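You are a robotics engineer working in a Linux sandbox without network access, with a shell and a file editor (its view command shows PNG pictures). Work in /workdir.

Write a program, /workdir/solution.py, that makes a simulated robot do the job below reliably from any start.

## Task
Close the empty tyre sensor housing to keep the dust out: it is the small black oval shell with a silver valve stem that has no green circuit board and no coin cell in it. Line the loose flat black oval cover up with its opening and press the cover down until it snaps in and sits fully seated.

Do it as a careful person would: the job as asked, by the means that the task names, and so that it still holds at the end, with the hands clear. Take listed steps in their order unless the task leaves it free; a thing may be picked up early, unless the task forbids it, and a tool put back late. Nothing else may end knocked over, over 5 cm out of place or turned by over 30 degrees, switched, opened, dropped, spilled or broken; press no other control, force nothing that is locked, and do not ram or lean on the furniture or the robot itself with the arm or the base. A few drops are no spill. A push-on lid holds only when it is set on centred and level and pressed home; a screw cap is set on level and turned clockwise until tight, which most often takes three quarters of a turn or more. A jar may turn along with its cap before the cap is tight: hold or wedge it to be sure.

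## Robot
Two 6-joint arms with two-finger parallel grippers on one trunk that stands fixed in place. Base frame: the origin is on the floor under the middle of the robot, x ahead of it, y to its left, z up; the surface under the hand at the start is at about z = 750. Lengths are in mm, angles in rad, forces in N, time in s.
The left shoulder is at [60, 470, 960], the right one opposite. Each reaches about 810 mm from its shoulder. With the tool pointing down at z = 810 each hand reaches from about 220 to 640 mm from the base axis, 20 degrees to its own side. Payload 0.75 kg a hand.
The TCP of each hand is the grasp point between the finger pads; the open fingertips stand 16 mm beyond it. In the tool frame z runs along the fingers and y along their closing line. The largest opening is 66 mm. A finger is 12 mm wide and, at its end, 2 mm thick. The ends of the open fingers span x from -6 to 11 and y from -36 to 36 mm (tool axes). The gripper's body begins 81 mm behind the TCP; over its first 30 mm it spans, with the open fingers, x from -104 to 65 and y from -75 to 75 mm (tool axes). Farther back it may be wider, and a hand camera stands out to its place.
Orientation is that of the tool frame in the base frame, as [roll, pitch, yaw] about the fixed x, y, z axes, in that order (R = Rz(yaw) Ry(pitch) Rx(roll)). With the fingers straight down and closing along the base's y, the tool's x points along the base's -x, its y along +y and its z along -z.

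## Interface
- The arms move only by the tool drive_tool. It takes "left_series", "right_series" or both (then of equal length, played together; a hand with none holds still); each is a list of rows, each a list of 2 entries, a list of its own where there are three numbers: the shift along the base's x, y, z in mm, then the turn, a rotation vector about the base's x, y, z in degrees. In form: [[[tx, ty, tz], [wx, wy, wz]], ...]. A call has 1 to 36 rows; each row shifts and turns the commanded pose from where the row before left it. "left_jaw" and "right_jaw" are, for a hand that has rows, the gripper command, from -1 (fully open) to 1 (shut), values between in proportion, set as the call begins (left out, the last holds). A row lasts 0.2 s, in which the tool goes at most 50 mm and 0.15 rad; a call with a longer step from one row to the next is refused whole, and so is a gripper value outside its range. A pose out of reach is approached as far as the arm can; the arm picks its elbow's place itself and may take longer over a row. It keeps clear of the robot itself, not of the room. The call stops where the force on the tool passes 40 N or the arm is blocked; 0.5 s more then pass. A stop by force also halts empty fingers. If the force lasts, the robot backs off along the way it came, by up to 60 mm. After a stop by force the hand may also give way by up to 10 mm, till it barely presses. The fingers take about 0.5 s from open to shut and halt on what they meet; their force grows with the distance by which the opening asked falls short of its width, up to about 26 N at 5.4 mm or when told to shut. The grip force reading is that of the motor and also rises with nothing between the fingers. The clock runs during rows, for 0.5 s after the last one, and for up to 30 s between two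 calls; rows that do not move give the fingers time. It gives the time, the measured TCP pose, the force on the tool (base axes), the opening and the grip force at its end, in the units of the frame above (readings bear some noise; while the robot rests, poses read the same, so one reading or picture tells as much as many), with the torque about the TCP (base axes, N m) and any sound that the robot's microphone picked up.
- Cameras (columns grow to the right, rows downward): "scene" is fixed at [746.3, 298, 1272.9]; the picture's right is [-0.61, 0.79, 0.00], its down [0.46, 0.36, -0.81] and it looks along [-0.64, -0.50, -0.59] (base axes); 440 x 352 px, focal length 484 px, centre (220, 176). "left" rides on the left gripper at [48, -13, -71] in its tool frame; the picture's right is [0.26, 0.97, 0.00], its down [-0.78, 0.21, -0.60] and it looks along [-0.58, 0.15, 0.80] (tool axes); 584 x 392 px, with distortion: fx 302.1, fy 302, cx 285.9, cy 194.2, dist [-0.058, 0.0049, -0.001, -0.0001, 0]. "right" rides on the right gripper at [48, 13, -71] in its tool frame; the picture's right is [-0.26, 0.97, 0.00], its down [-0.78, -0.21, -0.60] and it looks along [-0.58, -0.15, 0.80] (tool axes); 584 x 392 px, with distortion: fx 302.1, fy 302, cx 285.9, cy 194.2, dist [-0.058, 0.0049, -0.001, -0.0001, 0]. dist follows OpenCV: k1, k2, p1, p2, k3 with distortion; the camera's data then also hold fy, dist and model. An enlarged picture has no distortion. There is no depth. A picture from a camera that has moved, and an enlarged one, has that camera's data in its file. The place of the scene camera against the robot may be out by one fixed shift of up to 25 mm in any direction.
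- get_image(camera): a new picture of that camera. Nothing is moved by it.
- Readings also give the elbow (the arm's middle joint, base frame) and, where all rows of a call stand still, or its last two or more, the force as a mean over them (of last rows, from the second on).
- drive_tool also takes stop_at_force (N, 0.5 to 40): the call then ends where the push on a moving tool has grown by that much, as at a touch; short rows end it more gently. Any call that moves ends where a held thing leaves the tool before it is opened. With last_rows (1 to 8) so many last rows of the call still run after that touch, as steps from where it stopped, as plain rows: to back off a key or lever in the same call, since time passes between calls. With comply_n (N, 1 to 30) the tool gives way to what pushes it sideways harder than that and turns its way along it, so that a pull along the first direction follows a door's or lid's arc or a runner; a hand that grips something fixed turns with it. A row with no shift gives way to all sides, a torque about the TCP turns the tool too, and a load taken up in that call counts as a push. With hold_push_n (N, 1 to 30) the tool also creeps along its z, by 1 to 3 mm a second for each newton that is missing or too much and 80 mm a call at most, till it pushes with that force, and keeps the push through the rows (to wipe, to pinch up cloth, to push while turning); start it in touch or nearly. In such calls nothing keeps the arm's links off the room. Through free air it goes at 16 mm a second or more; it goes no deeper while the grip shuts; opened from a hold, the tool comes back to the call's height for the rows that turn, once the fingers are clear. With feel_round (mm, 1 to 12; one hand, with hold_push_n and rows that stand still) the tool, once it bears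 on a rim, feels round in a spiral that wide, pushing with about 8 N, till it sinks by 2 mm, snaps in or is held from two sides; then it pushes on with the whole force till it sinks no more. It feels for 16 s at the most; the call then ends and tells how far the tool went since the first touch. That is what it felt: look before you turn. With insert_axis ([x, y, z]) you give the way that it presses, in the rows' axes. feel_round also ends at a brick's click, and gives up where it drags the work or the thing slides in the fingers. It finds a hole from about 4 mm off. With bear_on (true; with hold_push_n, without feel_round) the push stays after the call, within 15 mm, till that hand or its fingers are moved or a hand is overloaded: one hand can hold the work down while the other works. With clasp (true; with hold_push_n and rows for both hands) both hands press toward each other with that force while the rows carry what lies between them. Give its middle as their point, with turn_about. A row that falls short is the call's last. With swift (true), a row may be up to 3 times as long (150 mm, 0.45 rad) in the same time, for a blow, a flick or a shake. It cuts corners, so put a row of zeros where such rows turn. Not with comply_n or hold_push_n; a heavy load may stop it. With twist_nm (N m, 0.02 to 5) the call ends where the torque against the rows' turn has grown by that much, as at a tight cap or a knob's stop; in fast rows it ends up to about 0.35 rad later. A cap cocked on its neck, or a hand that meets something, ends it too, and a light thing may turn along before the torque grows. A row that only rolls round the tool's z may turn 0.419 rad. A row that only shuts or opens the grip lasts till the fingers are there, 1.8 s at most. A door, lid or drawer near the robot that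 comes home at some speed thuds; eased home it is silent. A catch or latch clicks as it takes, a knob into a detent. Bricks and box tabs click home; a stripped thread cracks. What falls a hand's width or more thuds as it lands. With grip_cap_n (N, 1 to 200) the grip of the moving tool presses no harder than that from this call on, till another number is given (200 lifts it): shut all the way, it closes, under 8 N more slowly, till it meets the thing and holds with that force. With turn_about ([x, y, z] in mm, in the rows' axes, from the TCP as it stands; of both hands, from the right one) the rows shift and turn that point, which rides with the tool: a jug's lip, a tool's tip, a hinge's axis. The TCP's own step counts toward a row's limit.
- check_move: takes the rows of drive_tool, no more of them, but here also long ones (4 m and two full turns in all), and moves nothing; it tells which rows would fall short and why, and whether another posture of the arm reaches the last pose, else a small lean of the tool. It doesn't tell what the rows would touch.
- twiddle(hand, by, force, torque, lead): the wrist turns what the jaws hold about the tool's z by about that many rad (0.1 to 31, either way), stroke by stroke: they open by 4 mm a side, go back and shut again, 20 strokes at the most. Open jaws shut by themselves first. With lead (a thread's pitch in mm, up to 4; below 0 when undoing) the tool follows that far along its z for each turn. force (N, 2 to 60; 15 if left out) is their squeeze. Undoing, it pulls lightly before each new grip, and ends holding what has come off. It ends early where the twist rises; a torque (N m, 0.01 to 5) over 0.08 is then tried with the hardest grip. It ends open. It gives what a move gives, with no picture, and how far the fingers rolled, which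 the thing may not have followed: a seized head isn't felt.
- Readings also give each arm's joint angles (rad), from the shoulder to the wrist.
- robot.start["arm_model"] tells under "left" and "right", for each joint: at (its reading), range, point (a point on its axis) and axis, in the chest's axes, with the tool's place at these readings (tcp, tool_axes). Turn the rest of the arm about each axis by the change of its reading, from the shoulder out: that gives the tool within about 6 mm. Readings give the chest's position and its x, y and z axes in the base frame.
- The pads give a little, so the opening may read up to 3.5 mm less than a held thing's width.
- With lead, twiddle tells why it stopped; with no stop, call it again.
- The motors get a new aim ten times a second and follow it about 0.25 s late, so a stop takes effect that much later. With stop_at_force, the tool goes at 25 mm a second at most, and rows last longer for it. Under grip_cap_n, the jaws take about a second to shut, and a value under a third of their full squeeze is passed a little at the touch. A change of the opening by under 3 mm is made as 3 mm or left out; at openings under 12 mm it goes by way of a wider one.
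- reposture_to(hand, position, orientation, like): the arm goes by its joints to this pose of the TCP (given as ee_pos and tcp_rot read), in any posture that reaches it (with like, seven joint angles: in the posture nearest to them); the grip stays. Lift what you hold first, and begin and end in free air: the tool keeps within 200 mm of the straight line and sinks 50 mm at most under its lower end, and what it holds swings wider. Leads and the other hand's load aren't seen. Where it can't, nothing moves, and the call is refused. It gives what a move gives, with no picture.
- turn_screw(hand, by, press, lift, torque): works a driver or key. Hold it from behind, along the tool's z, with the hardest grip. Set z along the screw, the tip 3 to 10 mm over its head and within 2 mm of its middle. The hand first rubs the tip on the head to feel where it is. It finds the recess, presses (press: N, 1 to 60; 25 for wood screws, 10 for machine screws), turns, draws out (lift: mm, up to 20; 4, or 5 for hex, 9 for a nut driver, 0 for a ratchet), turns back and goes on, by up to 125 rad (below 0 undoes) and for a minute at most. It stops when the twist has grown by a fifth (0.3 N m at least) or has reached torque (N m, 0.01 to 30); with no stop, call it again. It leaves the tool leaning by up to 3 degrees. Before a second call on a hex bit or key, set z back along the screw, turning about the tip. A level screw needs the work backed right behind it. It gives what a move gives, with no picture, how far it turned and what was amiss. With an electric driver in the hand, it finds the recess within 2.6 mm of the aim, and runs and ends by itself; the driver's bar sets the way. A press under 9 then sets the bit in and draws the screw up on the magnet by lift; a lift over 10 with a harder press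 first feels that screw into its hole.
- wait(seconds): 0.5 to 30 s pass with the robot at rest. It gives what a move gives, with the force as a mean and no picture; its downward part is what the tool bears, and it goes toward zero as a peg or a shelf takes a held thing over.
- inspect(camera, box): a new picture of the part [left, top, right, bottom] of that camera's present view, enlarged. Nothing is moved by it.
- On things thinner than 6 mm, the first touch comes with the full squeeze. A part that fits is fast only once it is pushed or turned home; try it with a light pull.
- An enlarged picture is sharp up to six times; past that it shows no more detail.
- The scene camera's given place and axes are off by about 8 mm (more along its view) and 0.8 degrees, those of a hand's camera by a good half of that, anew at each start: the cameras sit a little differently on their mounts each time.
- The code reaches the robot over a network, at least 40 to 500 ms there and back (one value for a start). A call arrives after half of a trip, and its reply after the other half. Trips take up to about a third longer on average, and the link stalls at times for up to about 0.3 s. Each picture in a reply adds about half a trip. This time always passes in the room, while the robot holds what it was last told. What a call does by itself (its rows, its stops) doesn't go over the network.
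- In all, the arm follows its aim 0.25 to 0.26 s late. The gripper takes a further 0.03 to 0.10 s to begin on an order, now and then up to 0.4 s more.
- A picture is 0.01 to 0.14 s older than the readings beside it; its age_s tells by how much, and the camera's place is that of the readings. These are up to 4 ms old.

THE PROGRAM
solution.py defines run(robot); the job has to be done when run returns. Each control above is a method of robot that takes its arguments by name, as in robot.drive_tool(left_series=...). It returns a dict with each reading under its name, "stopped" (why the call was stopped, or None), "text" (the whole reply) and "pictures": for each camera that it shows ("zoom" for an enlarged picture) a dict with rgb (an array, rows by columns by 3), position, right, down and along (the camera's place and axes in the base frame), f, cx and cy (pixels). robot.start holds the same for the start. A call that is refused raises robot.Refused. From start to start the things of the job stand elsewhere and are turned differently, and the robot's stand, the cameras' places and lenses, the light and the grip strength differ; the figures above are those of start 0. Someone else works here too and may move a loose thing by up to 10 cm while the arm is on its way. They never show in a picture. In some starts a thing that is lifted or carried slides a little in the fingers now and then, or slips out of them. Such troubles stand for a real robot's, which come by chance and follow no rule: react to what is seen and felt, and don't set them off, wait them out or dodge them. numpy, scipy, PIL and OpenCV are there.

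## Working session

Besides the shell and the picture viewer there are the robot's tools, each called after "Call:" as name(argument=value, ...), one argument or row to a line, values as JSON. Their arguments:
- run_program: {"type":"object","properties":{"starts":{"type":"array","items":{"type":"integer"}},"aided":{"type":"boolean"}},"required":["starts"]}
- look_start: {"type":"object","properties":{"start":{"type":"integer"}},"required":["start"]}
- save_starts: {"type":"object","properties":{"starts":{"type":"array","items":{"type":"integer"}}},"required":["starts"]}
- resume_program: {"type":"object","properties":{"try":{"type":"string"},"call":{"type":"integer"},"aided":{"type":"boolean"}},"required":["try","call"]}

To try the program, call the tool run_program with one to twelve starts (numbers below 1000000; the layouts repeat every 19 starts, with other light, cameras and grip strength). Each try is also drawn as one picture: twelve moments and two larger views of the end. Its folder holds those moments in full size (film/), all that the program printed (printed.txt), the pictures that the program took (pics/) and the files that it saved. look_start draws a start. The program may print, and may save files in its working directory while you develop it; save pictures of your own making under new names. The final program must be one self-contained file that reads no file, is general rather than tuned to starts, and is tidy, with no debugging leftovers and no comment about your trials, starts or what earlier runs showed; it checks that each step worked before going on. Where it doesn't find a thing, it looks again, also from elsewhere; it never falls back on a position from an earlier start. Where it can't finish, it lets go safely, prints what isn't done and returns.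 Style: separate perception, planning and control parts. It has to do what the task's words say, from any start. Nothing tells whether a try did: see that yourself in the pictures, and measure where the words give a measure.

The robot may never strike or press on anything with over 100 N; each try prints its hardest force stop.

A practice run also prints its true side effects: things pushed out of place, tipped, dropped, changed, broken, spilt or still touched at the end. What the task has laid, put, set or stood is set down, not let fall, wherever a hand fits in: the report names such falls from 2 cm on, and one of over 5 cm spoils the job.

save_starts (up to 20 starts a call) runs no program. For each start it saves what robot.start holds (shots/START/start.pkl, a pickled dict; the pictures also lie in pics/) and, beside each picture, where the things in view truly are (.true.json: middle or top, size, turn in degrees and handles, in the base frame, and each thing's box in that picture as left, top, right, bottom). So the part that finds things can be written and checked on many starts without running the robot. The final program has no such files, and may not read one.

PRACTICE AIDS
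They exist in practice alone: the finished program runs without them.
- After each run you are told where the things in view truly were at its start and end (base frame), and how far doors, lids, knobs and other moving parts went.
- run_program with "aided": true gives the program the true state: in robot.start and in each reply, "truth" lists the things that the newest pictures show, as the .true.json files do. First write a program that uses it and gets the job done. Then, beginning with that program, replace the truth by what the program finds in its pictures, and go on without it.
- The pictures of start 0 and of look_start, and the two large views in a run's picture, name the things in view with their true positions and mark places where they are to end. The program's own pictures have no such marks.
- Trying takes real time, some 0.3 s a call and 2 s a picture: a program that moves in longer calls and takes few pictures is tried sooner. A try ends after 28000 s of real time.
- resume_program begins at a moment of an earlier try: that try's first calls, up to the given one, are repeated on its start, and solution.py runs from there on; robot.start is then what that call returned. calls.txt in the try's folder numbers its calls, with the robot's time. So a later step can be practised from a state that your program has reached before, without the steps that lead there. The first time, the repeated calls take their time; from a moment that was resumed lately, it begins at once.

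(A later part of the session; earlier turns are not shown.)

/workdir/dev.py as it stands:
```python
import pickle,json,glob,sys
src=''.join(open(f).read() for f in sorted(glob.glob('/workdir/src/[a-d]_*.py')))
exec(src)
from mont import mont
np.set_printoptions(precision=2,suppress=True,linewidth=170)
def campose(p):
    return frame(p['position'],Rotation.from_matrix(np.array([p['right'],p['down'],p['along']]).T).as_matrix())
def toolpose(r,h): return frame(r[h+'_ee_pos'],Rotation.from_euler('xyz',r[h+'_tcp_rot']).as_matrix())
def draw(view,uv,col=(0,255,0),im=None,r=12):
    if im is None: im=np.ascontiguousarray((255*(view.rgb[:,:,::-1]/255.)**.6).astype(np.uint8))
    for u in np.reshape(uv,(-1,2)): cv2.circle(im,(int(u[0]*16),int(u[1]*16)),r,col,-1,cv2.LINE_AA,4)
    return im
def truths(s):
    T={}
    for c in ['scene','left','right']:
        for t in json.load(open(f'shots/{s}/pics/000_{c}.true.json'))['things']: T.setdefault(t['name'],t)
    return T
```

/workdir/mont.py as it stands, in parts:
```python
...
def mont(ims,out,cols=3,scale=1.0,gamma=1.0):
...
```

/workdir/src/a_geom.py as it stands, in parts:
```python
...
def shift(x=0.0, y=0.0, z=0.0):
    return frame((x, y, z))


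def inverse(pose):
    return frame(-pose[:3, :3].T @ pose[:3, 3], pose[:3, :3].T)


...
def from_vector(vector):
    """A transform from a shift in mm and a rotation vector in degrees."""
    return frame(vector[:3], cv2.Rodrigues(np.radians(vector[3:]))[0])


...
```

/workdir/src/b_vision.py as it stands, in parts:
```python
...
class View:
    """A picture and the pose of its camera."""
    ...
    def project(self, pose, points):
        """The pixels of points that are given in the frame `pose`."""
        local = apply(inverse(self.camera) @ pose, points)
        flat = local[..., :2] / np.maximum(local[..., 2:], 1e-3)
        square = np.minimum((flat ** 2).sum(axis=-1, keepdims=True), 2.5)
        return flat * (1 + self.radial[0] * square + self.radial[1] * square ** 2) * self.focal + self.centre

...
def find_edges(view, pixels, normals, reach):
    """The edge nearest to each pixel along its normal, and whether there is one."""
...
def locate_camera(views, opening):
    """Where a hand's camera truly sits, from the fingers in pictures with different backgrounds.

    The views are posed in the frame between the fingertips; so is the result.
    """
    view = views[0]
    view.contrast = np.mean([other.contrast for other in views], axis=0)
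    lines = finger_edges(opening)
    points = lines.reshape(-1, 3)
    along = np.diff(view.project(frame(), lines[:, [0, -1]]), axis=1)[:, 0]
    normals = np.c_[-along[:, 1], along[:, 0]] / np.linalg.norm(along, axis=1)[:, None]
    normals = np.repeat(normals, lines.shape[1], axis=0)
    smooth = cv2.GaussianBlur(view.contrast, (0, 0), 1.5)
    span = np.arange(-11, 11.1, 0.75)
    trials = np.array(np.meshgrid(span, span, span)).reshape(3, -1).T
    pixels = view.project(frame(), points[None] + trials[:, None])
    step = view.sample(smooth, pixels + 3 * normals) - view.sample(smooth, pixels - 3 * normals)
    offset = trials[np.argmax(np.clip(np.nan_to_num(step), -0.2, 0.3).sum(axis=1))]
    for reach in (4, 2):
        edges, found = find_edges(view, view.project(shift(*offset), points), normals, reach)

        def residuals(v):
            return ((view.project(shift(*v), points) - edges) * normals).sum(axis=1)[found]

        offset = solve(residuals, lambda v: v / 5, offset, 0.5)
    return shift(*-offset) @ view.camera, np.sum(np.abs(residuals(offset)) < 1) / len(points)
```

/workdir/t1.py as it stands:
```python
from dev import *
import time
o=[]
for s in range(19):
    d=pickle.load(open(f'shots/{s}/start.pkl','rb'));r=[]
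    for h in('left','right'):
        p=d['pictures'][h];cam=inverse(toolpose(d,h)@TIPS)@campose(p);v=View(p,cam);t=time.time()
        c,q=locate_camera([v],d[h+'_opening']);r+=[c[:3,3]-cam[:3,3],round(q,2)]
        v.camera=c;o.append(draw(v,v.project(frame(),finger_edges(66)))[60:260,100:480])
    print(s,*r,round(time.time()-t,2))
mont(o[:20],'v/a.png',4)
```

```bash
cd /workdir; sed -i 's/normals = np.c_\[-along\[:, 1\], along\[:, 0\]\]/normals = np.c_[along[:, 1], -along[:, 0]]/' src/b_vision.py; python3 t1.py; cat vis0.py; cat mont.py
```

```text
0 [-6.56 -0.58 -8.68] 0.42 [ 5.72 -1.96  1.94] 0.57 0.31
1 [ 3.08 -1.19  1.75] 0.44 [ 2.1   1.14 -5.26] 0.51 0.2
2 [ 0.58 -1.78  6.65] 0.57 [ 4.02 -0.8   1.21] 0.61 0.2
3 [-1.27 -5.76 -6.13] 0.51 [ 9.78 -2.89  5.01] 0.42 0.19
4 [3.67 1.73 5.95] 0.46 [-0.    0.74 -7.51] 0.74 0.2
5 [ 2.58 -0.69 -3.63] 0.57 [ 1.07 -4.47 -0.16] 0.43 0.25
6 [ 2.59  0.47 -1.05] 0.32 [ 2.55 -0.35 -1.07] 0.51 0.23
7 [ 9.19 -1.65  7.15] 0.26 [-2.24 -2.12 -4.33] 0.49 0.2
8 [ 0.7  -4.08  0.27] 0.54 [0.83 0.41 2.98] 0.39 0.18
9 [ 9.05 -3.27 -1.75] 0.46 [6.97 0.2  5.39] 0.42 0.2
10 [-2.7   1.87 -2.93] 0.33 [-3.85  3.61 -4.08] 0.28 0.25
11 [-2.33 -6.85 -5.22] 0.53 [ 0.28  8.99 -3.78] 0.47 0.2
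12 [-5.19  0.48 -3.44] 0.44 [ 4.15  1.37 -4.75] 0.32 0.2
13 [ 1.31  5.15 -4.98] 0.42 [ 6.63 -8.47  0.76] 0.64 0.19
14 [-0.7  -2.88 -3.57] 0.54 [-10.15   1.56 -12.  ] 0.44 0.19
15 [8.36 1.83 6.01] 0.56 [ 0.64  4.34 -7.01] 0.22 0.27
16 [-0.69  0.29 -5.79] 0.44 [11.69 -5.63  6.37] 0.75 0.18
17 [-0.23  1.09  2.59] 0.49 [ 4.21 -5.14  0.12] 0.38 0.18
18 [3.6  8.69 3.92] 0.4 [ 6.78 -1.4   3.42] 0.64 0.18
import numpy as np,cv2
from scipy.spatial.transform import Rotation as Rot
def camR(p):
    u,s,v=np.linalg.svd(np.array([p['right'],p['down'],p['along']]));return u@v
def proj(p,d):
    return d[:,:2]/d[:,2:]*p['f']+[p['cx']-.5,p['cy']-.5]
def section(L,W,r,z,ry=None,n=12):
    a=np.linspace(0,np.pi/2,n);ry=ry or r
    q=np.c_[L/2-r+r*np.cos(a),W/2-ry+ry*np.sin(a)]
    q=np.vstack([q,q[::-1]*[-1,1],-q,q[::-1]*[1,-1]]);return np.c_[q,np.full(len(q),z)]
def sil(p,V,R,t,sp=5):
    uv=proj(p,V@R.T+t);h=cv2.convexHull(uv.astype(np.float32),returnPoints=False)[:,0];h=np.r_[h,h[0]]
    e=np.diff(uv[h],axis=0);l=np.linalg.norm(e,axis=1);c=np.r_[0,np.cumsum(l)]
    s=np.arange(sp/2,c[-1],sp);k=np.searchsorted(c,s)-1;f=((s-c[k])/l[k])[:,None]
    n=np.c_[e[k,1],-e[k,0]]/l[k,None]
    return h[k],h[k+1],f,n
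def feat(rgb):
    f=rgb.astype(np.float32);r,g=f[...,0],f[...,1]
    return np.maximum(np.clip((r-g)/(r+g+15),0,.35)/.35,np.clip((r-170)/80,0,1))+.2*np.log(r+10)
def edges(F,uv,n,rng):
    s=np.arange(-rng-4,rng+4.1,.5);tg=np.c_[-n[:,1],n[:,0]]
    P=(uv[:,None,None]+s[None,:,None,None]*n[:,None,None]+np.arange(-2,3)[None,None,:,None]*tg[:,None,None]).astype(np.float32)
    P=P.reshape(len(uv),-1,2)
    pr=cv2.remap(F,P[...,0],P[...,1],cv2.INTER_LINEAR,borderMode=cv2.BORDER_CONSTANT,borderValue=np.nan).reshape(len(uv),len(s),5).mean(2)
    k=np.arange(-7,8)*.5;k=k*np.exp(-k*k/2/1.3**2);k/=k[k>0].sum()
    g=np.nan_to_num(np.lib.stride_tricks.sliding_window_view(pr,15,axis=1)@k);s=s[7:-7]
    i=np.argmax((g*np.exp(-.5*(s/rng)**2))[:,1:-1],1)+1;j=np.arange(len(i))
    a,b,c=g[j,i-1],g[j,i],g[j,i+1];ok=(b>=a)&(b>=c)&(b>.15)
    return s[i]+.25*np.clip((a-c)/np.minimum(a-2*b+c,-1e-6),-1,1),b*ok
def draw(p,uv,col=(0,255,0),im=None):
    if im is None: im=np.ascontiguousarray((255*(p['rgb'][:,:,::-1]/255.)**.6).astype(np.uint8))
    for u in uv: cv2.circle(im,(int(u[0]*16),int(u[1]*16)),12,col,-1,cv2.LINE_AA,4)
    return im
import sys,cv2,numpy as np
def mont(ims,out,cols=3,scale=1.0,gamma=1.0):
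    ims=[cv2.imread(i) if isinstance(i,str) else i for i in ims]
    h=max(i.shape[0] for i in ims);w=max(i.shape[1] for i in ims)
    ims=[cv2.copyMakeBorder(i,0,h-i.shape[0]+2,0,w-i.shape[1]+2,0) for i in ims]
    while len(ims)%cols: ims.append(ims[0]*0)
    m=np.vstack([np.hstack(ims[i:i+cols]) for i in range(0,len(ims),cols)])
    if gamma!=1: m=(255*(m/255.)**gamma).astype(np.uint8)
    if scale!=1: m=cv2.resize(m,None,fx=scale,fy=scale,interpolation=cv2.INTER_AREA if scale<1 else cv2.INTER_CUBIC)
    cv2.imwrite(out,m)
if __name__=='__main__':
    mont(sys.argv[5:],sys.argv[1],int(sys.argv[2]),float(sys.argv[3]),float(sys.argv[4]))
```

View /workdir/v/a.png

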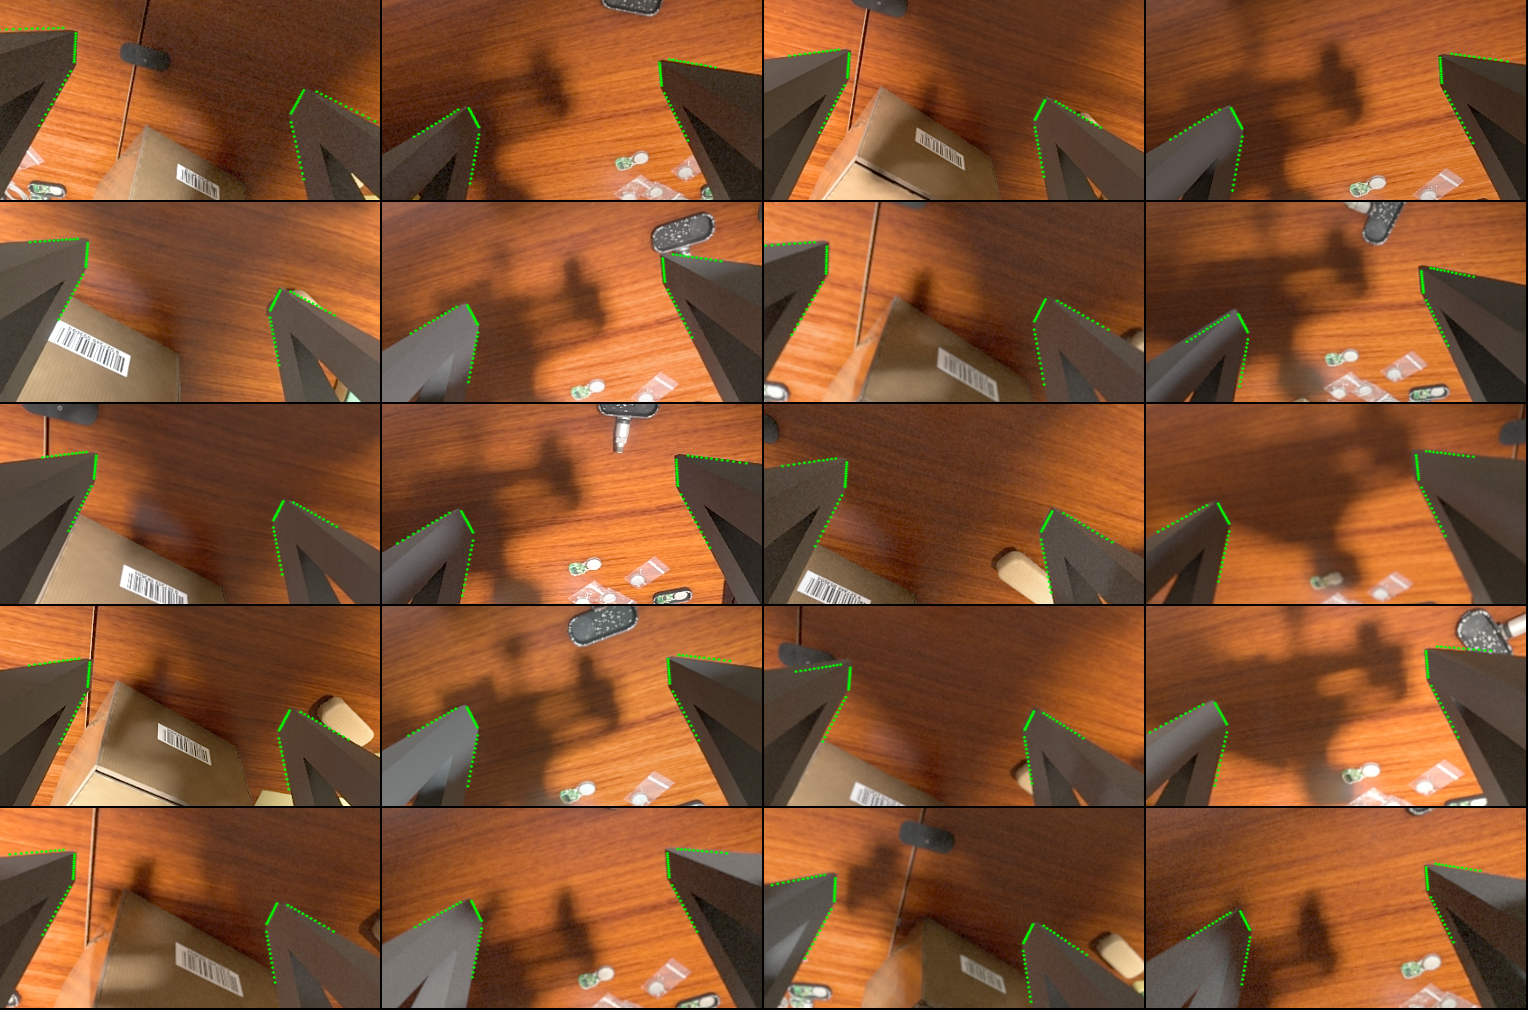

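```bash
cd /workdir; cat > t2.py <<'E'
from dev import *
from scipy.optimize import least_squares
def model(g,op=66):
    lines=np.array([[(5.2,g[0],0),(-5.2+g[1],g[0],0)],[(-5.2+g[1],g[0],0),(-13.6+g[2],2.4+g[3],22)],[(9.8+g[4],10.5+g[5],22),(5.2+g[6],1.8+g[7],0)]])+[0,op/2,0]
    lines=np.vstack([lines,lines[:,::-1]*[1,-1,1]]);part=np.linspace(.12,.9,14)[None,:,None]
    return lines[:,:1]*(1-part)+lines[:,1:]*part
V=[];P=[]
for s in range(19):
    d=pickle.load(open(f'shots/{s}/start.pkl','rb'))
    for h in('left','right'):
        p=d['pictures'][h];cam=inverse(toolpose(d,h)@TIPS)@campose(p);v=View(p,cam)
        c,q=locate_camera([v],66);V.append(v);P.append(np.r_[c[:3,3]-cam[:3,3],0,0,0])
P=np.array(P);g=np.zeros(8)
def pose(v,p):
    c=v.camera[:3,3];return inverse(shift(*(c+p[:3]))@from_vector(np.r_[0,0,0,p[3:]])@shift(*-c))
for reach in (6,5,4,3,2):
    D=[];L=model(g)
    for v,p in zip(V,P):
        T=pose(v,p);al=np.diff(v.project(T,L[:,[0,-1]]),axis=1)[:,0];n=np.repeat(np.c_[al[:,1],-al[:,0]]/np.linalg.norm(al,axis=1)[:,None],14,0)
        e,f=find_edges(v,v.project(T,L.reshape(-1,3)),n,reach);D.append((e,n,f))
    def res(x):
        g=x[:8];P=x[8:].reshape(-1,6);L=model(g).reshape(-1,3)
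        return np.concatenate([((v.project(pose(v,p),L)-e)*n).sum(1)*f/.5 for v,p,(e,n,f) in zip(V,P,D)]+[(P/[4.5,4.5,4.5,.45,.45,.45]).ravel()*.7,g/[.3,.3,3,3,3,3,1,1]*.3])
    S=np.zeros((38*84+38*6+8,8+228),bool);S[:,:8]=1
    for i in range(38):S[84*i:84*i+84,8+6*i:14+6*i]=1;S[38*84+6*i:38*84+6*i+6,8+6*i:14+6*i]=1
    r=least_squares(res,np.r_[g,P.ravel()],loss='soft_l1',jac_sparsity=S,max_nfev=40,x_scale='jac');g=r.x[:8];P=r.x[8:].reshape(-1,6)
    R=r.fun[:38*84].reshape(38,6,14)*.5;F=np.array([f for e,n,f in D]).reshape(38,6,14)
    print(g,P.mean(0),P.std(0),np.median(np.abs(R[F])),F.mean())
for h in (0,1):
    print(np.nanmedian(np.where(F,R,np.nan)[h::2],axis=0),F[h::2].mean((0,2)))
o=[]
for v,p in zip(V,P): o.append(draw(v,v.project(pose(v,p),model(g)),r=6)[60:260,100:480])
mont(o[8:20],'v/a.png',3,1.35)
E
python3 t2.py
```

```text
[-0.63  1.34  1.81 -0.78  0.67 -1.35  1.17 -2.96] [ 1.85 -0.56 -2.15  0.06 -0.09  0.05] [4.45 3.68 4.86 0.72 0.39 0.59] 0.1694874172279872 0.831453634085213
[-0.18 -0.64 -0.1  -0.35 -1.11 -1.09 -0.62 -2.79] [ 0.68 -0.55 -0.99  0.07 -0.    0.08] [4.49 3.78 4.98 0.63 0.45 0.54] 0.14729622304422824 0.8894110275689223
[-0.19 -0.66 -0.11 -0.34 -1.08 -1.08 -0.6  -2.95] [ 0.76 -0.49 -1.13  0.04  0.07  0.1 ] [4.54 3.85 4.94 0.62 0.42 0.55] 0.15690920149817364 0.8671679197994987
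[-0.23 -0.48 -0.04 -0.31 -0.9  -1.06 -0.48 -2.72] [ 0.9  -0.46 -1.2   0.03  0.06  0.11] [4.49 3.86 4.92 0.67 0.45 0.54] 0.13715619270919552 0.8020050125313283
[-0.18 -0.55  0.07 -0.36 -0.77 -1.61 -0.4  -3.04] [ 0.87 -0.42 -1.01  0.    0.03  0.11] [4.43 3.89 4.9  0.57 0.38 0.49] 0.10586692095739385 0.7036340852130326
[[ 0.13  0.04 -0.05 -0.03 -0.04 -0.08 -0.11 -0.06 -0.04 -0.02  0.   -0.04 -0.09 -0.05]
 [ 0.08  0.07  0.08  0.04  0.1   0.14  0.09  0.08  0.02 -0.   -0.07  0.03  0.02  0.05]
 [-0.03 -0.02 -0.06 -0.01  0.02  0.03  0.03  0.07  0.02  0.02  0.08  0.01 -0.06  0.15]
 [-0.02 -0.06 -0.06 -0.05 -0.03 -0.06 -0.05 -0.09 -0.07 -0.01 -0.   -0.07  0.06  0.55]
 [ 0.25  0.17  0.06  0.13  0.17  0.07  0.06  0.    0.04  0.04 -0.    0.06  0.07 -0.  ]
 [-0.15  0.01  0.03  0.08  0.    0.    0.1   0.1   0.01  0.02  0.04 -0.    0.17  0.12]] [0.89 0.75 0.77 0.7  0.6  0.67]
[[ 0.12  0.14  0.09  0.07 -0.1  -0.02  0.07  0.06  0.03  0.03  0.05  0.    0.07  0.06]
 [-0.03 -0.31 -0.22 -0.16 -0.38 -0.42 -0.09 -0.15 -0.04  0.05 -0.12 -0.1  -0.09 -0.14]
 [-0.1  -0.08 -0.01 -0.05 -0.06 -0.02 -0.05 -0.09 -0.1  -0.05 -0.01 -0.05 -0.15  0.03]
 [-0.   -0.06 -0.05 -0.1  -0.06 -0.01  0.02  0.02  0.04  0.02  0.05 -0.    0.15 -0.04]
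 [-0.09 -0.02  0.02  0.04 -0.13 -0.11 -0.   -0.05  0.02 -0.1  -0.01  0.06  0.02  0.08]
 [-0.03 -0.01 -0.03 -0.01 -0.01  0.06  0.07  0.07  0.01 -0.02 -0.05 -0.02  0.01 -0.  ]] [0.7  0.49 0.76 0.66 0.61 0.85]
```

View /workdir/v/a.png

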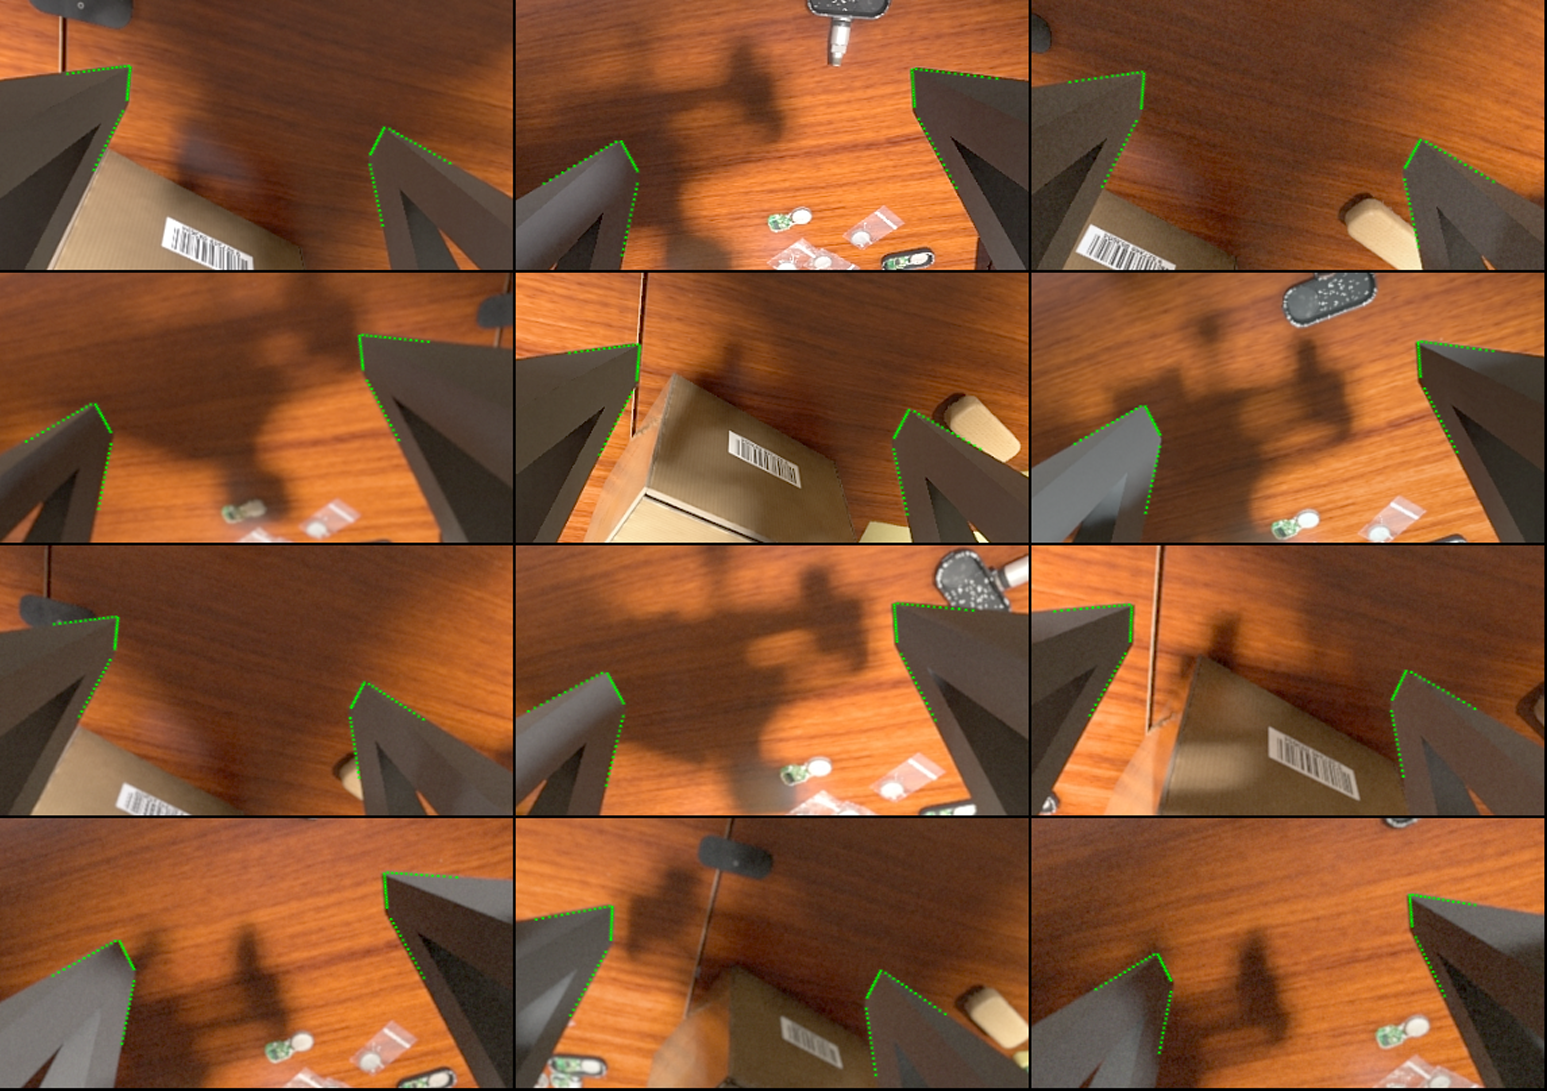

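```bash
cd /workdir; ls runs; cat runs/008_start10/printed.txt | cut -c1-260; python3 - <<'E'
import pickle,numpy as np
d=pickle.load(open('shots/10/start.pkl','rb'))
print(d['arm_model']['left']);print([k for k in d])
L=pickle.load(open('runs/005_start10/log.pkl','rb'))
for n,k,r in L:
    if 'hold_push_n' in k: print(r['text'])
E
```

```text
002_start0
003_start10
004_start10
005_start10
006_start10
007_start10
008_start10
left [415.9, 304.8, 1055.2] [3.136, -0.011, -3.142]
None 0.9 [416.0, 304.7, 1054.4] [3.135, -0.012, -3.141]
rel left [ -15.9 -189.8 -255.2] [ -0.75  -0.24 -89.97] -> [396.  122.  794.4] [  0.24   1.47 -89.58] F [-12.3, 13.5, 4.4] op 66.0 0.0 None t 4.6
5.9/3.5/0.5 4.0/3.1/0.4 1.4/2.9/0.1 1.3/2.7/0.1 1.3/2.4/0.0 0.7/0.7/0.0 0.3/0.4/-0.4 0.4/0.3/-0.2 1.1/0.2/-0.0 1.9/0.2/0.1 [ -2.91 -14.88 -11.1    0.79   7.    -2.78]
3.8/3.8/-0.9 2.7/-0.3/-0.2 0.5/-0.3/-0.2 0.1/0.2/0.0 0.5/0.3/0.2 1.8/-1.6/0.0 1.0/0.9/0.0 0.7/0.9/-0.2 0.0/0.2/-0.2 0.1/0.1/0.2 [ -0.46 -18.51  -2.23  -1.45  -2.47   1.33]
3.6/-2.2/0.3 2.0/1.5/0.3 0.4/0.9/-0.3 0.3/0.4/0.2 0.1/-0.3/-0.1 1.0/0.3/-0.1 0.5/0.6/-0.1 0.5/0.5/-0.1 0.2/0.2/-0.0 0.4/-0.2/-0.0 [ -0.6  -23.14  -2.9    1.53  -2.22   1.51]
3.9/-5.0/0.4 1.7/0.5/0.1 0.7/2.2/-0.1 0.8/2.4/-0.1 0.8/1.9/-0.1 0.9/0.7/-0.1 1.2/0.3/0.1 0.8/0.0/0.0 0.8/-0.5/0.0 0.6/-1.3/0.0 [ -1.13 -28.83  -5.34   4.22   2.36  -1.86]
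3.0/-3.9/-0.3 1.4/-3.3/-0.3 1.2/-2.8/0.0 0.9/1.0/0.0 0.4/0.6/0.0 0.3/0.3/0.0 0.7/0.2/0.1 0.4/-0.1/-0.1 0.4/-0.4/-0.1 0.2/-0.6/-0.1 [  1.01 -22.82  -7.22  -1.08   3.88   4.46]
3.5/-0.8/1.7 2.3/0.1/0.4 0.7/0.3/0.1 0.7/-1.1/-0.1 0.7/0.3/-0.0 0.7/1.8/-0.0 0.4/1.5/-0.0 0.2/1.2/-0.0 0.2/0.9/-0.0 0.2/0.7/0.1 [  1.1  -32.31  -3.06  -0.65   0.47   4.12]
2.8/-1.3/-1.3 1.3/-1.1/-0.6 1.0/1.5/0.2 1.6/0.2/-0.1 0.2/0.0/-0.1 0.8/-0.3/-0.1 0.7/-0.5/-0.1 1.1/-0.6/-0.1 0.7/0.5/-0.1 0.4/-0.7/0.2 [  1.43 -29.72  -6.48  -0.28   6.39   1.29]
7.2/-2.6/-0.4 0.5/-0.6/-0.1 0.4/-0.6/-0.1 0.7/0.4/0.1 0.2/0.9/0.1 0.2/-0.3/0.0 0.4/0.2/0.0 0.3/-0.0/0.0 0.1/-0.3/0.0 0.3/0.5/0.0 [  0.15 -32.87  -2.8   -2.62  -4.1    5.89]
rel left [-103.48  138.52   88.89] [-0.11  3.21 90.63] -> [298.  250.6 888. ] [ 0.78  0.91 -0.38] F [11.1, -10.3, -4.8] op 66.0 0.0 None t 97.5
right [286.4, -39.8, 924.1] [-3.129, -0.005, -3.141]
None 98.5 [286.2, -39.8, 921.9] [-3.124, -0.009, 3.142]
rel right [ 193.6  -70.2 -124.1] [ 0.8   0.12 59.96] -> [ 475.5 -114.8  792.1] [-0.39  1.23 59.79] F [-18.7, -15.5, 2.2] op 66.0 0.0 None t 101.4
8.3/8.6/1.0 6.4/8.0/0.2 3.4/5.9/0.0 1.6/4.3/0.0 0.3/1.6/0.0 0.9/-0.5/0.1 2.1/1.6/0.1 0.8/1.5/0.0 0.5/1.2/0.0 1.2/-0.2/0.1 [  0.58 -18.11 -14.8   -0.62   2.68  -1.77]
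3.4/-3.7/-1.6 1.3/-2.2/-0.6 0.4/-0.4/-0.4 0.6/-0.0/-0.1 0.5/-0.0/-0.1 0.4/-0.1/-0.1 0.4/1.3/0.4 0.5/1.4/0.1 0.5/0.8/0.0 0.3/0.5/-0.1 [ -0.69 -23.21  -9.32   1.44  -0.46   0.32]
4.4/-0.9/0.3 0.7/-0.5/0.4 0.6/-0.2/0.1 0.7/-0.2/0.0 0.8/-0.2/-0.1 0.6/0.3/0.0 0.1/0.5/0.0 0.1/0.2/0.0 0.9/1.6/0.0 0.1/-0.4/0.0 [ -0.78 -23.18 -11.12   0.89   5.3   -2.37]
2.1/-2.4/0.9 0.1/-0.4/0.1 0.9/1.5/0.2 0.4/-0.0/0.0 0.8/-0.2/-0.1 1.1/0.3/0.0 0.6/-0.2/-0.1 0.6/-0.4/-0.0 0.4/-0.3/-0.0 1.0/0.4/0.1 [ -0.04 -24.32  -5.03   0.85   1.6   -0.95]
6.4/-3.4/0.1 1.4/1.1/-0.0 0.4/1.1/-0.0 0.4/0.5/-0.0 0.6/1.3/-0.0 0.5/1.0/-0.0 0.1/0.6/-0.0 1.1/1.1/-0.0 0.1/0.2/-0.0 0.4/-0.2/-0.0 [  0.01 -28.8  -10.85   0.71   3.4    2.64]
0.5/-5.2/-1.5 0.1/-3.7/-0.3 0.4/-2.8/-0.3 0.8/-0.4/0.1 1.0/0.0/0.1 0.7/-0.3/0.2 0.4/0.9/0.2 0.4/-0.3/-0.2 0.7/0.1/0.1 1.3/-0.2/0.2 [ -0.06 -23.84 -10.07  -0.78   4.04  -3.03]
2.5/1.9/1.1 1.8/1.4/0.2 0.9/0.9/0.2 0.7/0.7/0.2 1.0/-1.0/0.0 1.4/-2.4/-0.5 0.9/-0.4/-0.0 1.2/1.6/0.0 1.9/-1.3/-0.0 1.1/1.1/-0.1 [  0.11 -24.35 -10.25  -0.95   0.7    0.55]
5.4/-2.7/0.5 0.5/1.5/0.1 0.6/2.3/0.1 0.2/1.9/0.1 0.2/0.9/-0.0 0.1/-0.1/-0.0 0.1/-0.3/-0.0 0.9/0.5/-0.1 0.5/0.3/-0.1 0.3/-0.0/-0.0 [  0.91 -33.26  -7.15  -1.42   1.42   1.09]
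rel right [-185.33 -141.85   85.04] [ -0.46   2.88 -60.21] -> [ 299.7 -251.6  889.3] [-0.9   1.09  0.33] F [11.2, 9.0, -4.3] op 66.0 0.1 None t 193.5
{'at': [0.43476, 0.11868, 0.0, 1.4385, -0.0007, 1.59663, 0.43406], 'range': [[-3.05433, 3.05433], [-1.81514, 1.22173], [0.0, 0.0], [0.03491, 3.10669], [-3.05433, 3.05433], [-1.8326, 2.19911], [-3.05433, 3.05433]], 'point': [[60.0, 470.0, -48.0], [60.0, 470.0, 0.0], [60.0, 470.0, 0.0], [145.9, 430.1, 290.8], [327.2, 345.9, 293.6], [417.9, 303.8, 294.9], [416.8, 304.4, 190.2]], 'axis': [[0.0, 0.0, -1.0], [0.4213, 0.9069, 0.0], [0.0, 0.0, 0.0], [0.4213, 0.9069, 0.0], [-0.9069, 0.4212, -0.0136], [0.4212, 0.9069, 0.0007], [0.0107, -0.0058, 0.9999]], 'slides': [False, False, False, False, False, False, False], 'tcp': [415.8, 304.9, 95.2], 'tool_axes': [[-1.0, 0.0, 0.0099], [0.0, 1.0, 0.0058], [-0.0099, 0.0058, -0.9999]]}
['stopped', 'text', 'time', 'left_ee_pos', 'left_tcp_rot', 'left_wrist_force', 'left_ft_torque', 'left_opening', 'left_gripper_force', 'left_joint angles', 'left_elbow', 'right_ee_pos', 'right_tcp_rot', 'right_wrist_force', 'right_ft_torque', 'right_opening', 'right_gripper_force', 'right_joint angles', 'right_elbow', 'chest position', 'chest axes', 'pictures', 'arm_model']
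time: 52.4
left_ee_pos: [400.6, 115.2, 767.8]
left_tcp_rot: [3.137, 0.007, 1.573]
left_wrist_force: [1.8, -1.0, 13.6]
left_mean force: [2.72, -2.09, 6.4]
left_ft_torque: [0.33, 0.64, -0.04]
left_opening: 43.2
left_gripper_force: 0.9
left_joint angles: [0.805, 0.738, 0.0, 1.452, 0.0, 0.944, -0.766]
left_elbow: [230.0, 293.0, 1142.0]
right_ee_pos: [286.2, -39.3, 925.9]
right_tcp_rot: [-3.126, -0.007, -3.14]
right_wrist_force: [-0.7, -1.2, 0.9]
right_mean force: [-0.31, -0.68, 0.32]
right_ft_torque: [0.01, 0.0, 0.01]
right_opening: 66.0
right_gripper_force: 0.0
right_joint angles: [1.087, 0.506, 0.0, 1.292, 0.0, 1.36, 1.086]
right_elbow: [151.9, -295.0, 1193.0]
left joints allow a turn about the tool's z of: [2.269, -3.84]
chest position: [-0.1, -0.2, 960.0]
chest axes: [[1.0, 0.0, 0.0002], [0.0, 1.0, 0.0], [-0.0002, 0.0, 1.0]]
time: 56.1
left_ee_pos: [400.5, 115.3, 767.9]
left_tcp_rot: [3.137, 0.007, 1.571]
left_wrist_force: [1.0, -0.2, 8.8]
left_mean force: [0.86, -0.41, 9.57]
left_ft_torque: [0.12, 0.3, -0.03]
left_opening: 43.2
left_gripper_force: 0.3
left_joint angles: [0.805, 0.738, 0.0, 1.452, 0.0, 0.944, -0.766]
left_elbow: [230.0, 293.0, 1142.0]
right_ee_pos: [286.2, -39.3, 925.8]
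right_tcp_rot: [-3.126, -0.007, -3.14]
right_wrist_force: [-0.9, 0.1, -0.6]
right_mean force: [-0.25, -0.59, -0.1]
right_ft_torque: [0.02, -0.02, 0.01]
right_opening: 66.0
right_gripper_force: 0.1
right_joint angles: [1.087, 0.506, 0.0, 1.292, 0.0, 1.36, 1.086]
right_elbow: [151.9, -295.0, 1193.0]
left joints allow a turn about the tool's z of: [2.269, -3.84]
chest position: [-0.0, -0.2, 960.0]
chest axes: [[1.0, 0.0, 0.0001], [0.0, 1.0, 0.0], [-0.0001, 0.0, 1.0]]
time: 59.8
left_ee_pos: [400.5, 115.2, 767.9]
left_tcp_rot: [3.137, 0.007, 1.571]
left_wrist_force: [1.5, -0.7, 10.9]
left_mean force: [1.13, -0.59, 9.41]
left_ft_torque: [0.25, 0.5, -0.06]
left_opening: 42.9
left_gripper_force: 0.4
left_joint angles: [0.806, 0.738, 0.0, 1.452, 0.0, 0.942, -0.766]
left_elbow: [230.0, 293.0, 1142.0]
right_ee_pos: [286.2, -39.3, 925.8]
right_tcp_rot: [-3.126, -0.007, -3.14]
right_wrist_force: [0.5, 0.4, -0.5]
right_mean force: [-0.36, -0.47, 0.31]
right_ft_torque: [0.01, -0.02, 0.01]
right_opening: 66.0
right_gripper_force: 0.2
right_joint angles: [1.087, 0.506, 0.0, 1.292, 0.0, 1.36, 1.086]
right_elbow: [151.9, -295.0, 1193.0]
left joints allow a turn about the tool's z of: [2.269, -3.84]
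chest position: [-0.0, -0.2, 960.0]
chest axes: [[1.0, 0.0, 0.0001], [0.0, 1.0, 0.0], [-0.0001, 0.0, 1.0]]
```

```bash
cd /workdir; python3 - <<'E'
from dev import *
for s in range(19):
    T=truths(s)
    print(s,[(k[:14],t.get('middle',t.get('top')),t.get('turn_deg',t.get('turn'))) for k,t in T.items() if 'cover' in k or 'housing' in k])
print(json.load(open('shots/10/pics/000_scene.true.json')))
E
```

```text
0 [('empty sensor h', None, None), ('sensor cover', None, None)]
1 [('empty sensor h', None, None), ('sensor cover', None, None)]
2 [('empty sensor h', None, None), ('sensor cover', None, None)]
3 [('empty sensor h', None, None), ('sensor cover', None, None)]
4 [('empty sensor h', None, None), ('sensor cover', None, None)]
5 [('empty sensor h', None, None), ('sensor cover', None, None)]
6 [('empty sensor h', None, None), ('sensor cover', None, None)]
7 [('empty sensor h', None, None), ('sensor cover', None, None)]
8 [('empty sensor h', None, None), ('sensor cover', None, None)]
9 [('empty sensor h', None, None), ('sensor cover', None, None)]
10 [('empty sensor h', None, None), ('sensor cover', None, None)]
11 [('empty sensor h', None, None), ('sensor cover', None, None)]
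12 [('empty sensor h', None, None), ('sensor cover', None, None)]
13 [('empty sensor h', None, None), ('sensor cover', None, None)]
14 [('empty sensor h', None, None), ('sensor cover', None, None)]
15 [('empty sensor h', None, None), ('sensor cover', None, None)]
16 [('empty sensor h', None, None), ('sensor cover', None, None)]
17 [('empty sensor h', None, None), ('sensor cover', None, None)]
18 [('empty sensor h', None, None), ('sensor cover', None, None)]
{'time_s': 0.0, 'things': [{'name': 'empty sensor housing', 'centre': [334.0, 29.0, 763.0], 'size': [68.0, 69.0, 26.0], 'yaw': -104.0, 'tilt': 0, 'foot_top_z': [750.0, 776.0], 'box': [165, 241, 211, 274]}, {'name': 'valve nut', 'centre': [345.0, 23.0, 764.0], 'moves': 'turns', 'axis': [-0.9, 0.27, -0.34], 'pivot': [330.0, 28.0, 759.0], 'now': 0.0, 'shut_open': [0.0, 720.0], 'box': [169, 259, 184, 272]}, {'name': 'sensor cover', 'centre': [400.0, 100.0, 751.0], 'size': [65.0, 28.0, 3.0], 'yaw': -90.0, 'tilt': 0, 'foot_top_z': [750.0, 753.0], 'box': [179, 305, 220, 336]}, {'name': 'spares box lid', 'centre': [620.0, 176.0, 898.0], 'handles': [[588.0, 97.0, 900.0]], 'moves': 'turns', 'axis': [-0.93, 0.36, 0.0], 'pivot': [657.0, 275.0, 899.0], 'now': -0.0, 'shut_open': [0.0, 150.0]}, {'name': 'nail brush', 'centre': [490.0, 430.0, 767.0], 'size': [95.0, 36.0, 34.0], 'yaw': -115.0, 'tilt': 0, 'foot_top_z': [750.0, 784.0]}, {'name': 'spares box', 'centre': [622.0, 184.0, 825.0], 'size': [170.0, 200.0, 150.0], 'yaw': -21.0, 'tilt': 0, 'foot_top_z': [750.0, 900.0]}, {'name': 'thread spool', 'centre': [629.0, 203.0, 774.0], 'size': [28.0, 28.0, 43.0], 'yaw': -90.0, 'tilt': 0, 'foot_top_z': [753.0, 796.0]}, {'name': 'old coin cell', 'centre': [600.0, -156.0, 753.0], 'size': [29.0, 24.0, 5.0], 'yaw': -77.0, 'tilt': 0, 'foot_top_z':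 [750.0, 755.0]}, {'name': 'zip bag flap', 'centre': [626.0, -56.0, 752.0], 'handles': [[618.0, -45.0, 751.0]], 'moves': 'turns', 'axis': [0.79, 0.62, 0.0], 'pivot': [639.0, -71.0, 756.0], 'now': -0.0, 'shut_open': [0.0, 120.0]}, {'name': 'sensor board', 'centre': [606.0, -181.0, 753.0], 'size': [27.0, 24.0, 6.0], 'yaw': -77.0, 'tilt': 0, 'foot_top_z': [750.0, 756.0]}, {'name': 'zip bag', 'centre': [637.0, -70.0, 753.0], 'size': [76.0, 72.0, 7.0], 'yaw': -90.0, 'tilt': 0, 'foot_top_z': [750.0, 757.0]}, {'name': 'new coin cell', 'centre': [649.0, -85.0, 753.0], 'size': [29.0, 24.0, 5.0], 'yaw': 28.0, 'tilt': 0, 'foot_top_z': [750.0, 756.0]}, {'name': 'sponge', 'centre': [565.0, 570.0, 766.0], 'corners': [[609.0, 538.0, 753.0], [578.0, 622.0, 753.0], [522.0, 602.0, 767.0], [552.0, 518.0, 779.0]], 'top_z': 782.0}, {'name': 'zip bag flap', 'centre': [666.0, -157.0, 752.0], 'handles': [[657.0, -146.0, 751.0]], 'moves': 'turns', 'axis': [0.8, 0.6, 0.0], 'pivot': [677.0, -172.0, 756.0], 'now': -0.0, 'shut_open': [0.0, 120.0]}, {'name': 'old coin cell', 'centre': [696.0, -13.0, 755.0], 'size': [29.0, 24.0, 5.0], 'yaw': -83.0, 'tilt': 0, 'foot_top_z': [752.0, 757.0]}, {'name': 'new coin cell', 'centre': [684.0, -137.0, 755.0], 'size': [29.0, 24.0, 5.0], 'yaw': -66.0, 'tilt': 3, 'foot_top_z': [752.0, 759.0]}]}
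```

```bash
cd /workdir; cat sfm3.py | head -80; python3 - <<'E'
from dev import *
o=[]
for run in ['004_start10','005_start10','007_start10']:
    L=pickle.load(open(f'runs/{run}/log.pkl','rb'))
    for n,k,r in L:
        if n=='inspect':
            p=r['pictures']['zoom'];o.append(np.ascontiguousarray(p['rgb'][:,:,::-1]))
    print(run,len(o),p['right'],p['along'],p['f'],p['cx'],p['cy'])
mont(o,'v/a.png',6,.45,.7)
E
```

```text
import pickle,numpy as np,cv2
from mont import mont
from scipy.spatial.transform import Rotation as Rot
np.set_printoptions(precision=2,suppress=True,linewidth=150)
Z,R,t,X=pickle.load(open('sfm2.pkl','rb'))
A=Rot.from_euler('z',5.6,degrees=True).as_matrix().T;c=np.array([0,-9.8,0])
X=(X-c)@A.T;R=R@A.T;t=(t-c)@A.T
pickle.dump((Z,R,t,X),open('sfm3.pkl','wb'))
S=12
def samp(i,P,img=None):
    p=Z[i];d=(P-t[i])@R[i].T;uv=(d[...,:2]/d[...,2:]*p['f']+[p['cx'],p['cy']]).astype(np.float32)
    return cv2.remap(p['rgb'] if img is None else img,uv[...,0],uv[...,1],cv2.INTER_LINEAR)
def grid(W,H):
    return (np.stack(np.meshgrid(np.arange(W*S),np.arange(H*S)),-1)-[W*S/2,H*S/2])/S*[1,-1]
def dots(m):
    for x in range(-40,41,5):
        for y in range(-20,21,5): cv2.circle(m,(m.shape[1]//2+x*S,m.shape[0]//2-y*S),1,(0,255,0),-1)
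    return m
g=grid(80,40);out=[]
m=np.median([samp(i,np.dstack([g,g[...,0]*0+8.4]))[:,:,::-1] for i in range(10)],0)
out.append(dots((255*np.clip(m/140.,0,1)**.7).astype(np.uint8)))
bg=[]
for p in Z:
    f=cv2.GaussianBlur(p['rgb'].astype(np.float32),(0,0),.7)
    bg.append((((f[...,0]-f[...,1])/(f[...,0]+5))>.3).astype(np.float32))
def hull(P): return dots(cv2.cvtColor((255-np.clip(sum(samp(i,P,bg[i]) for i in range(10))*90,0,255)).astype(np.uint8),cv2.COLOR_GRAY2BGR))
for z in [8,4,0]: out.append(hull(np.dstack([g,g[...,0]*0+z])))
out.append(hull(np.dstack([g[...,0],g[...,0]*0,g[...,1]])))
out.append(hull(np.dstack([g[...,0]*0+14,g[...,0],g[...,1]])))
mont(out,'v/a.png',2)
004_start10 15 [ 0.97  0.25 -0.01] [ 0.14 -0.55 -0.82] 870.7 276.7 108.1
005_start10 15 [ 0.97  0.25 -0.01] [ 0.14 -0.55 -0.82] 870.7 276.7 108.1
007_start10 25 [-0.71  0.71  0.03] [ 0.4   0.43 -0.81] 573.3 283.6 262.5
```

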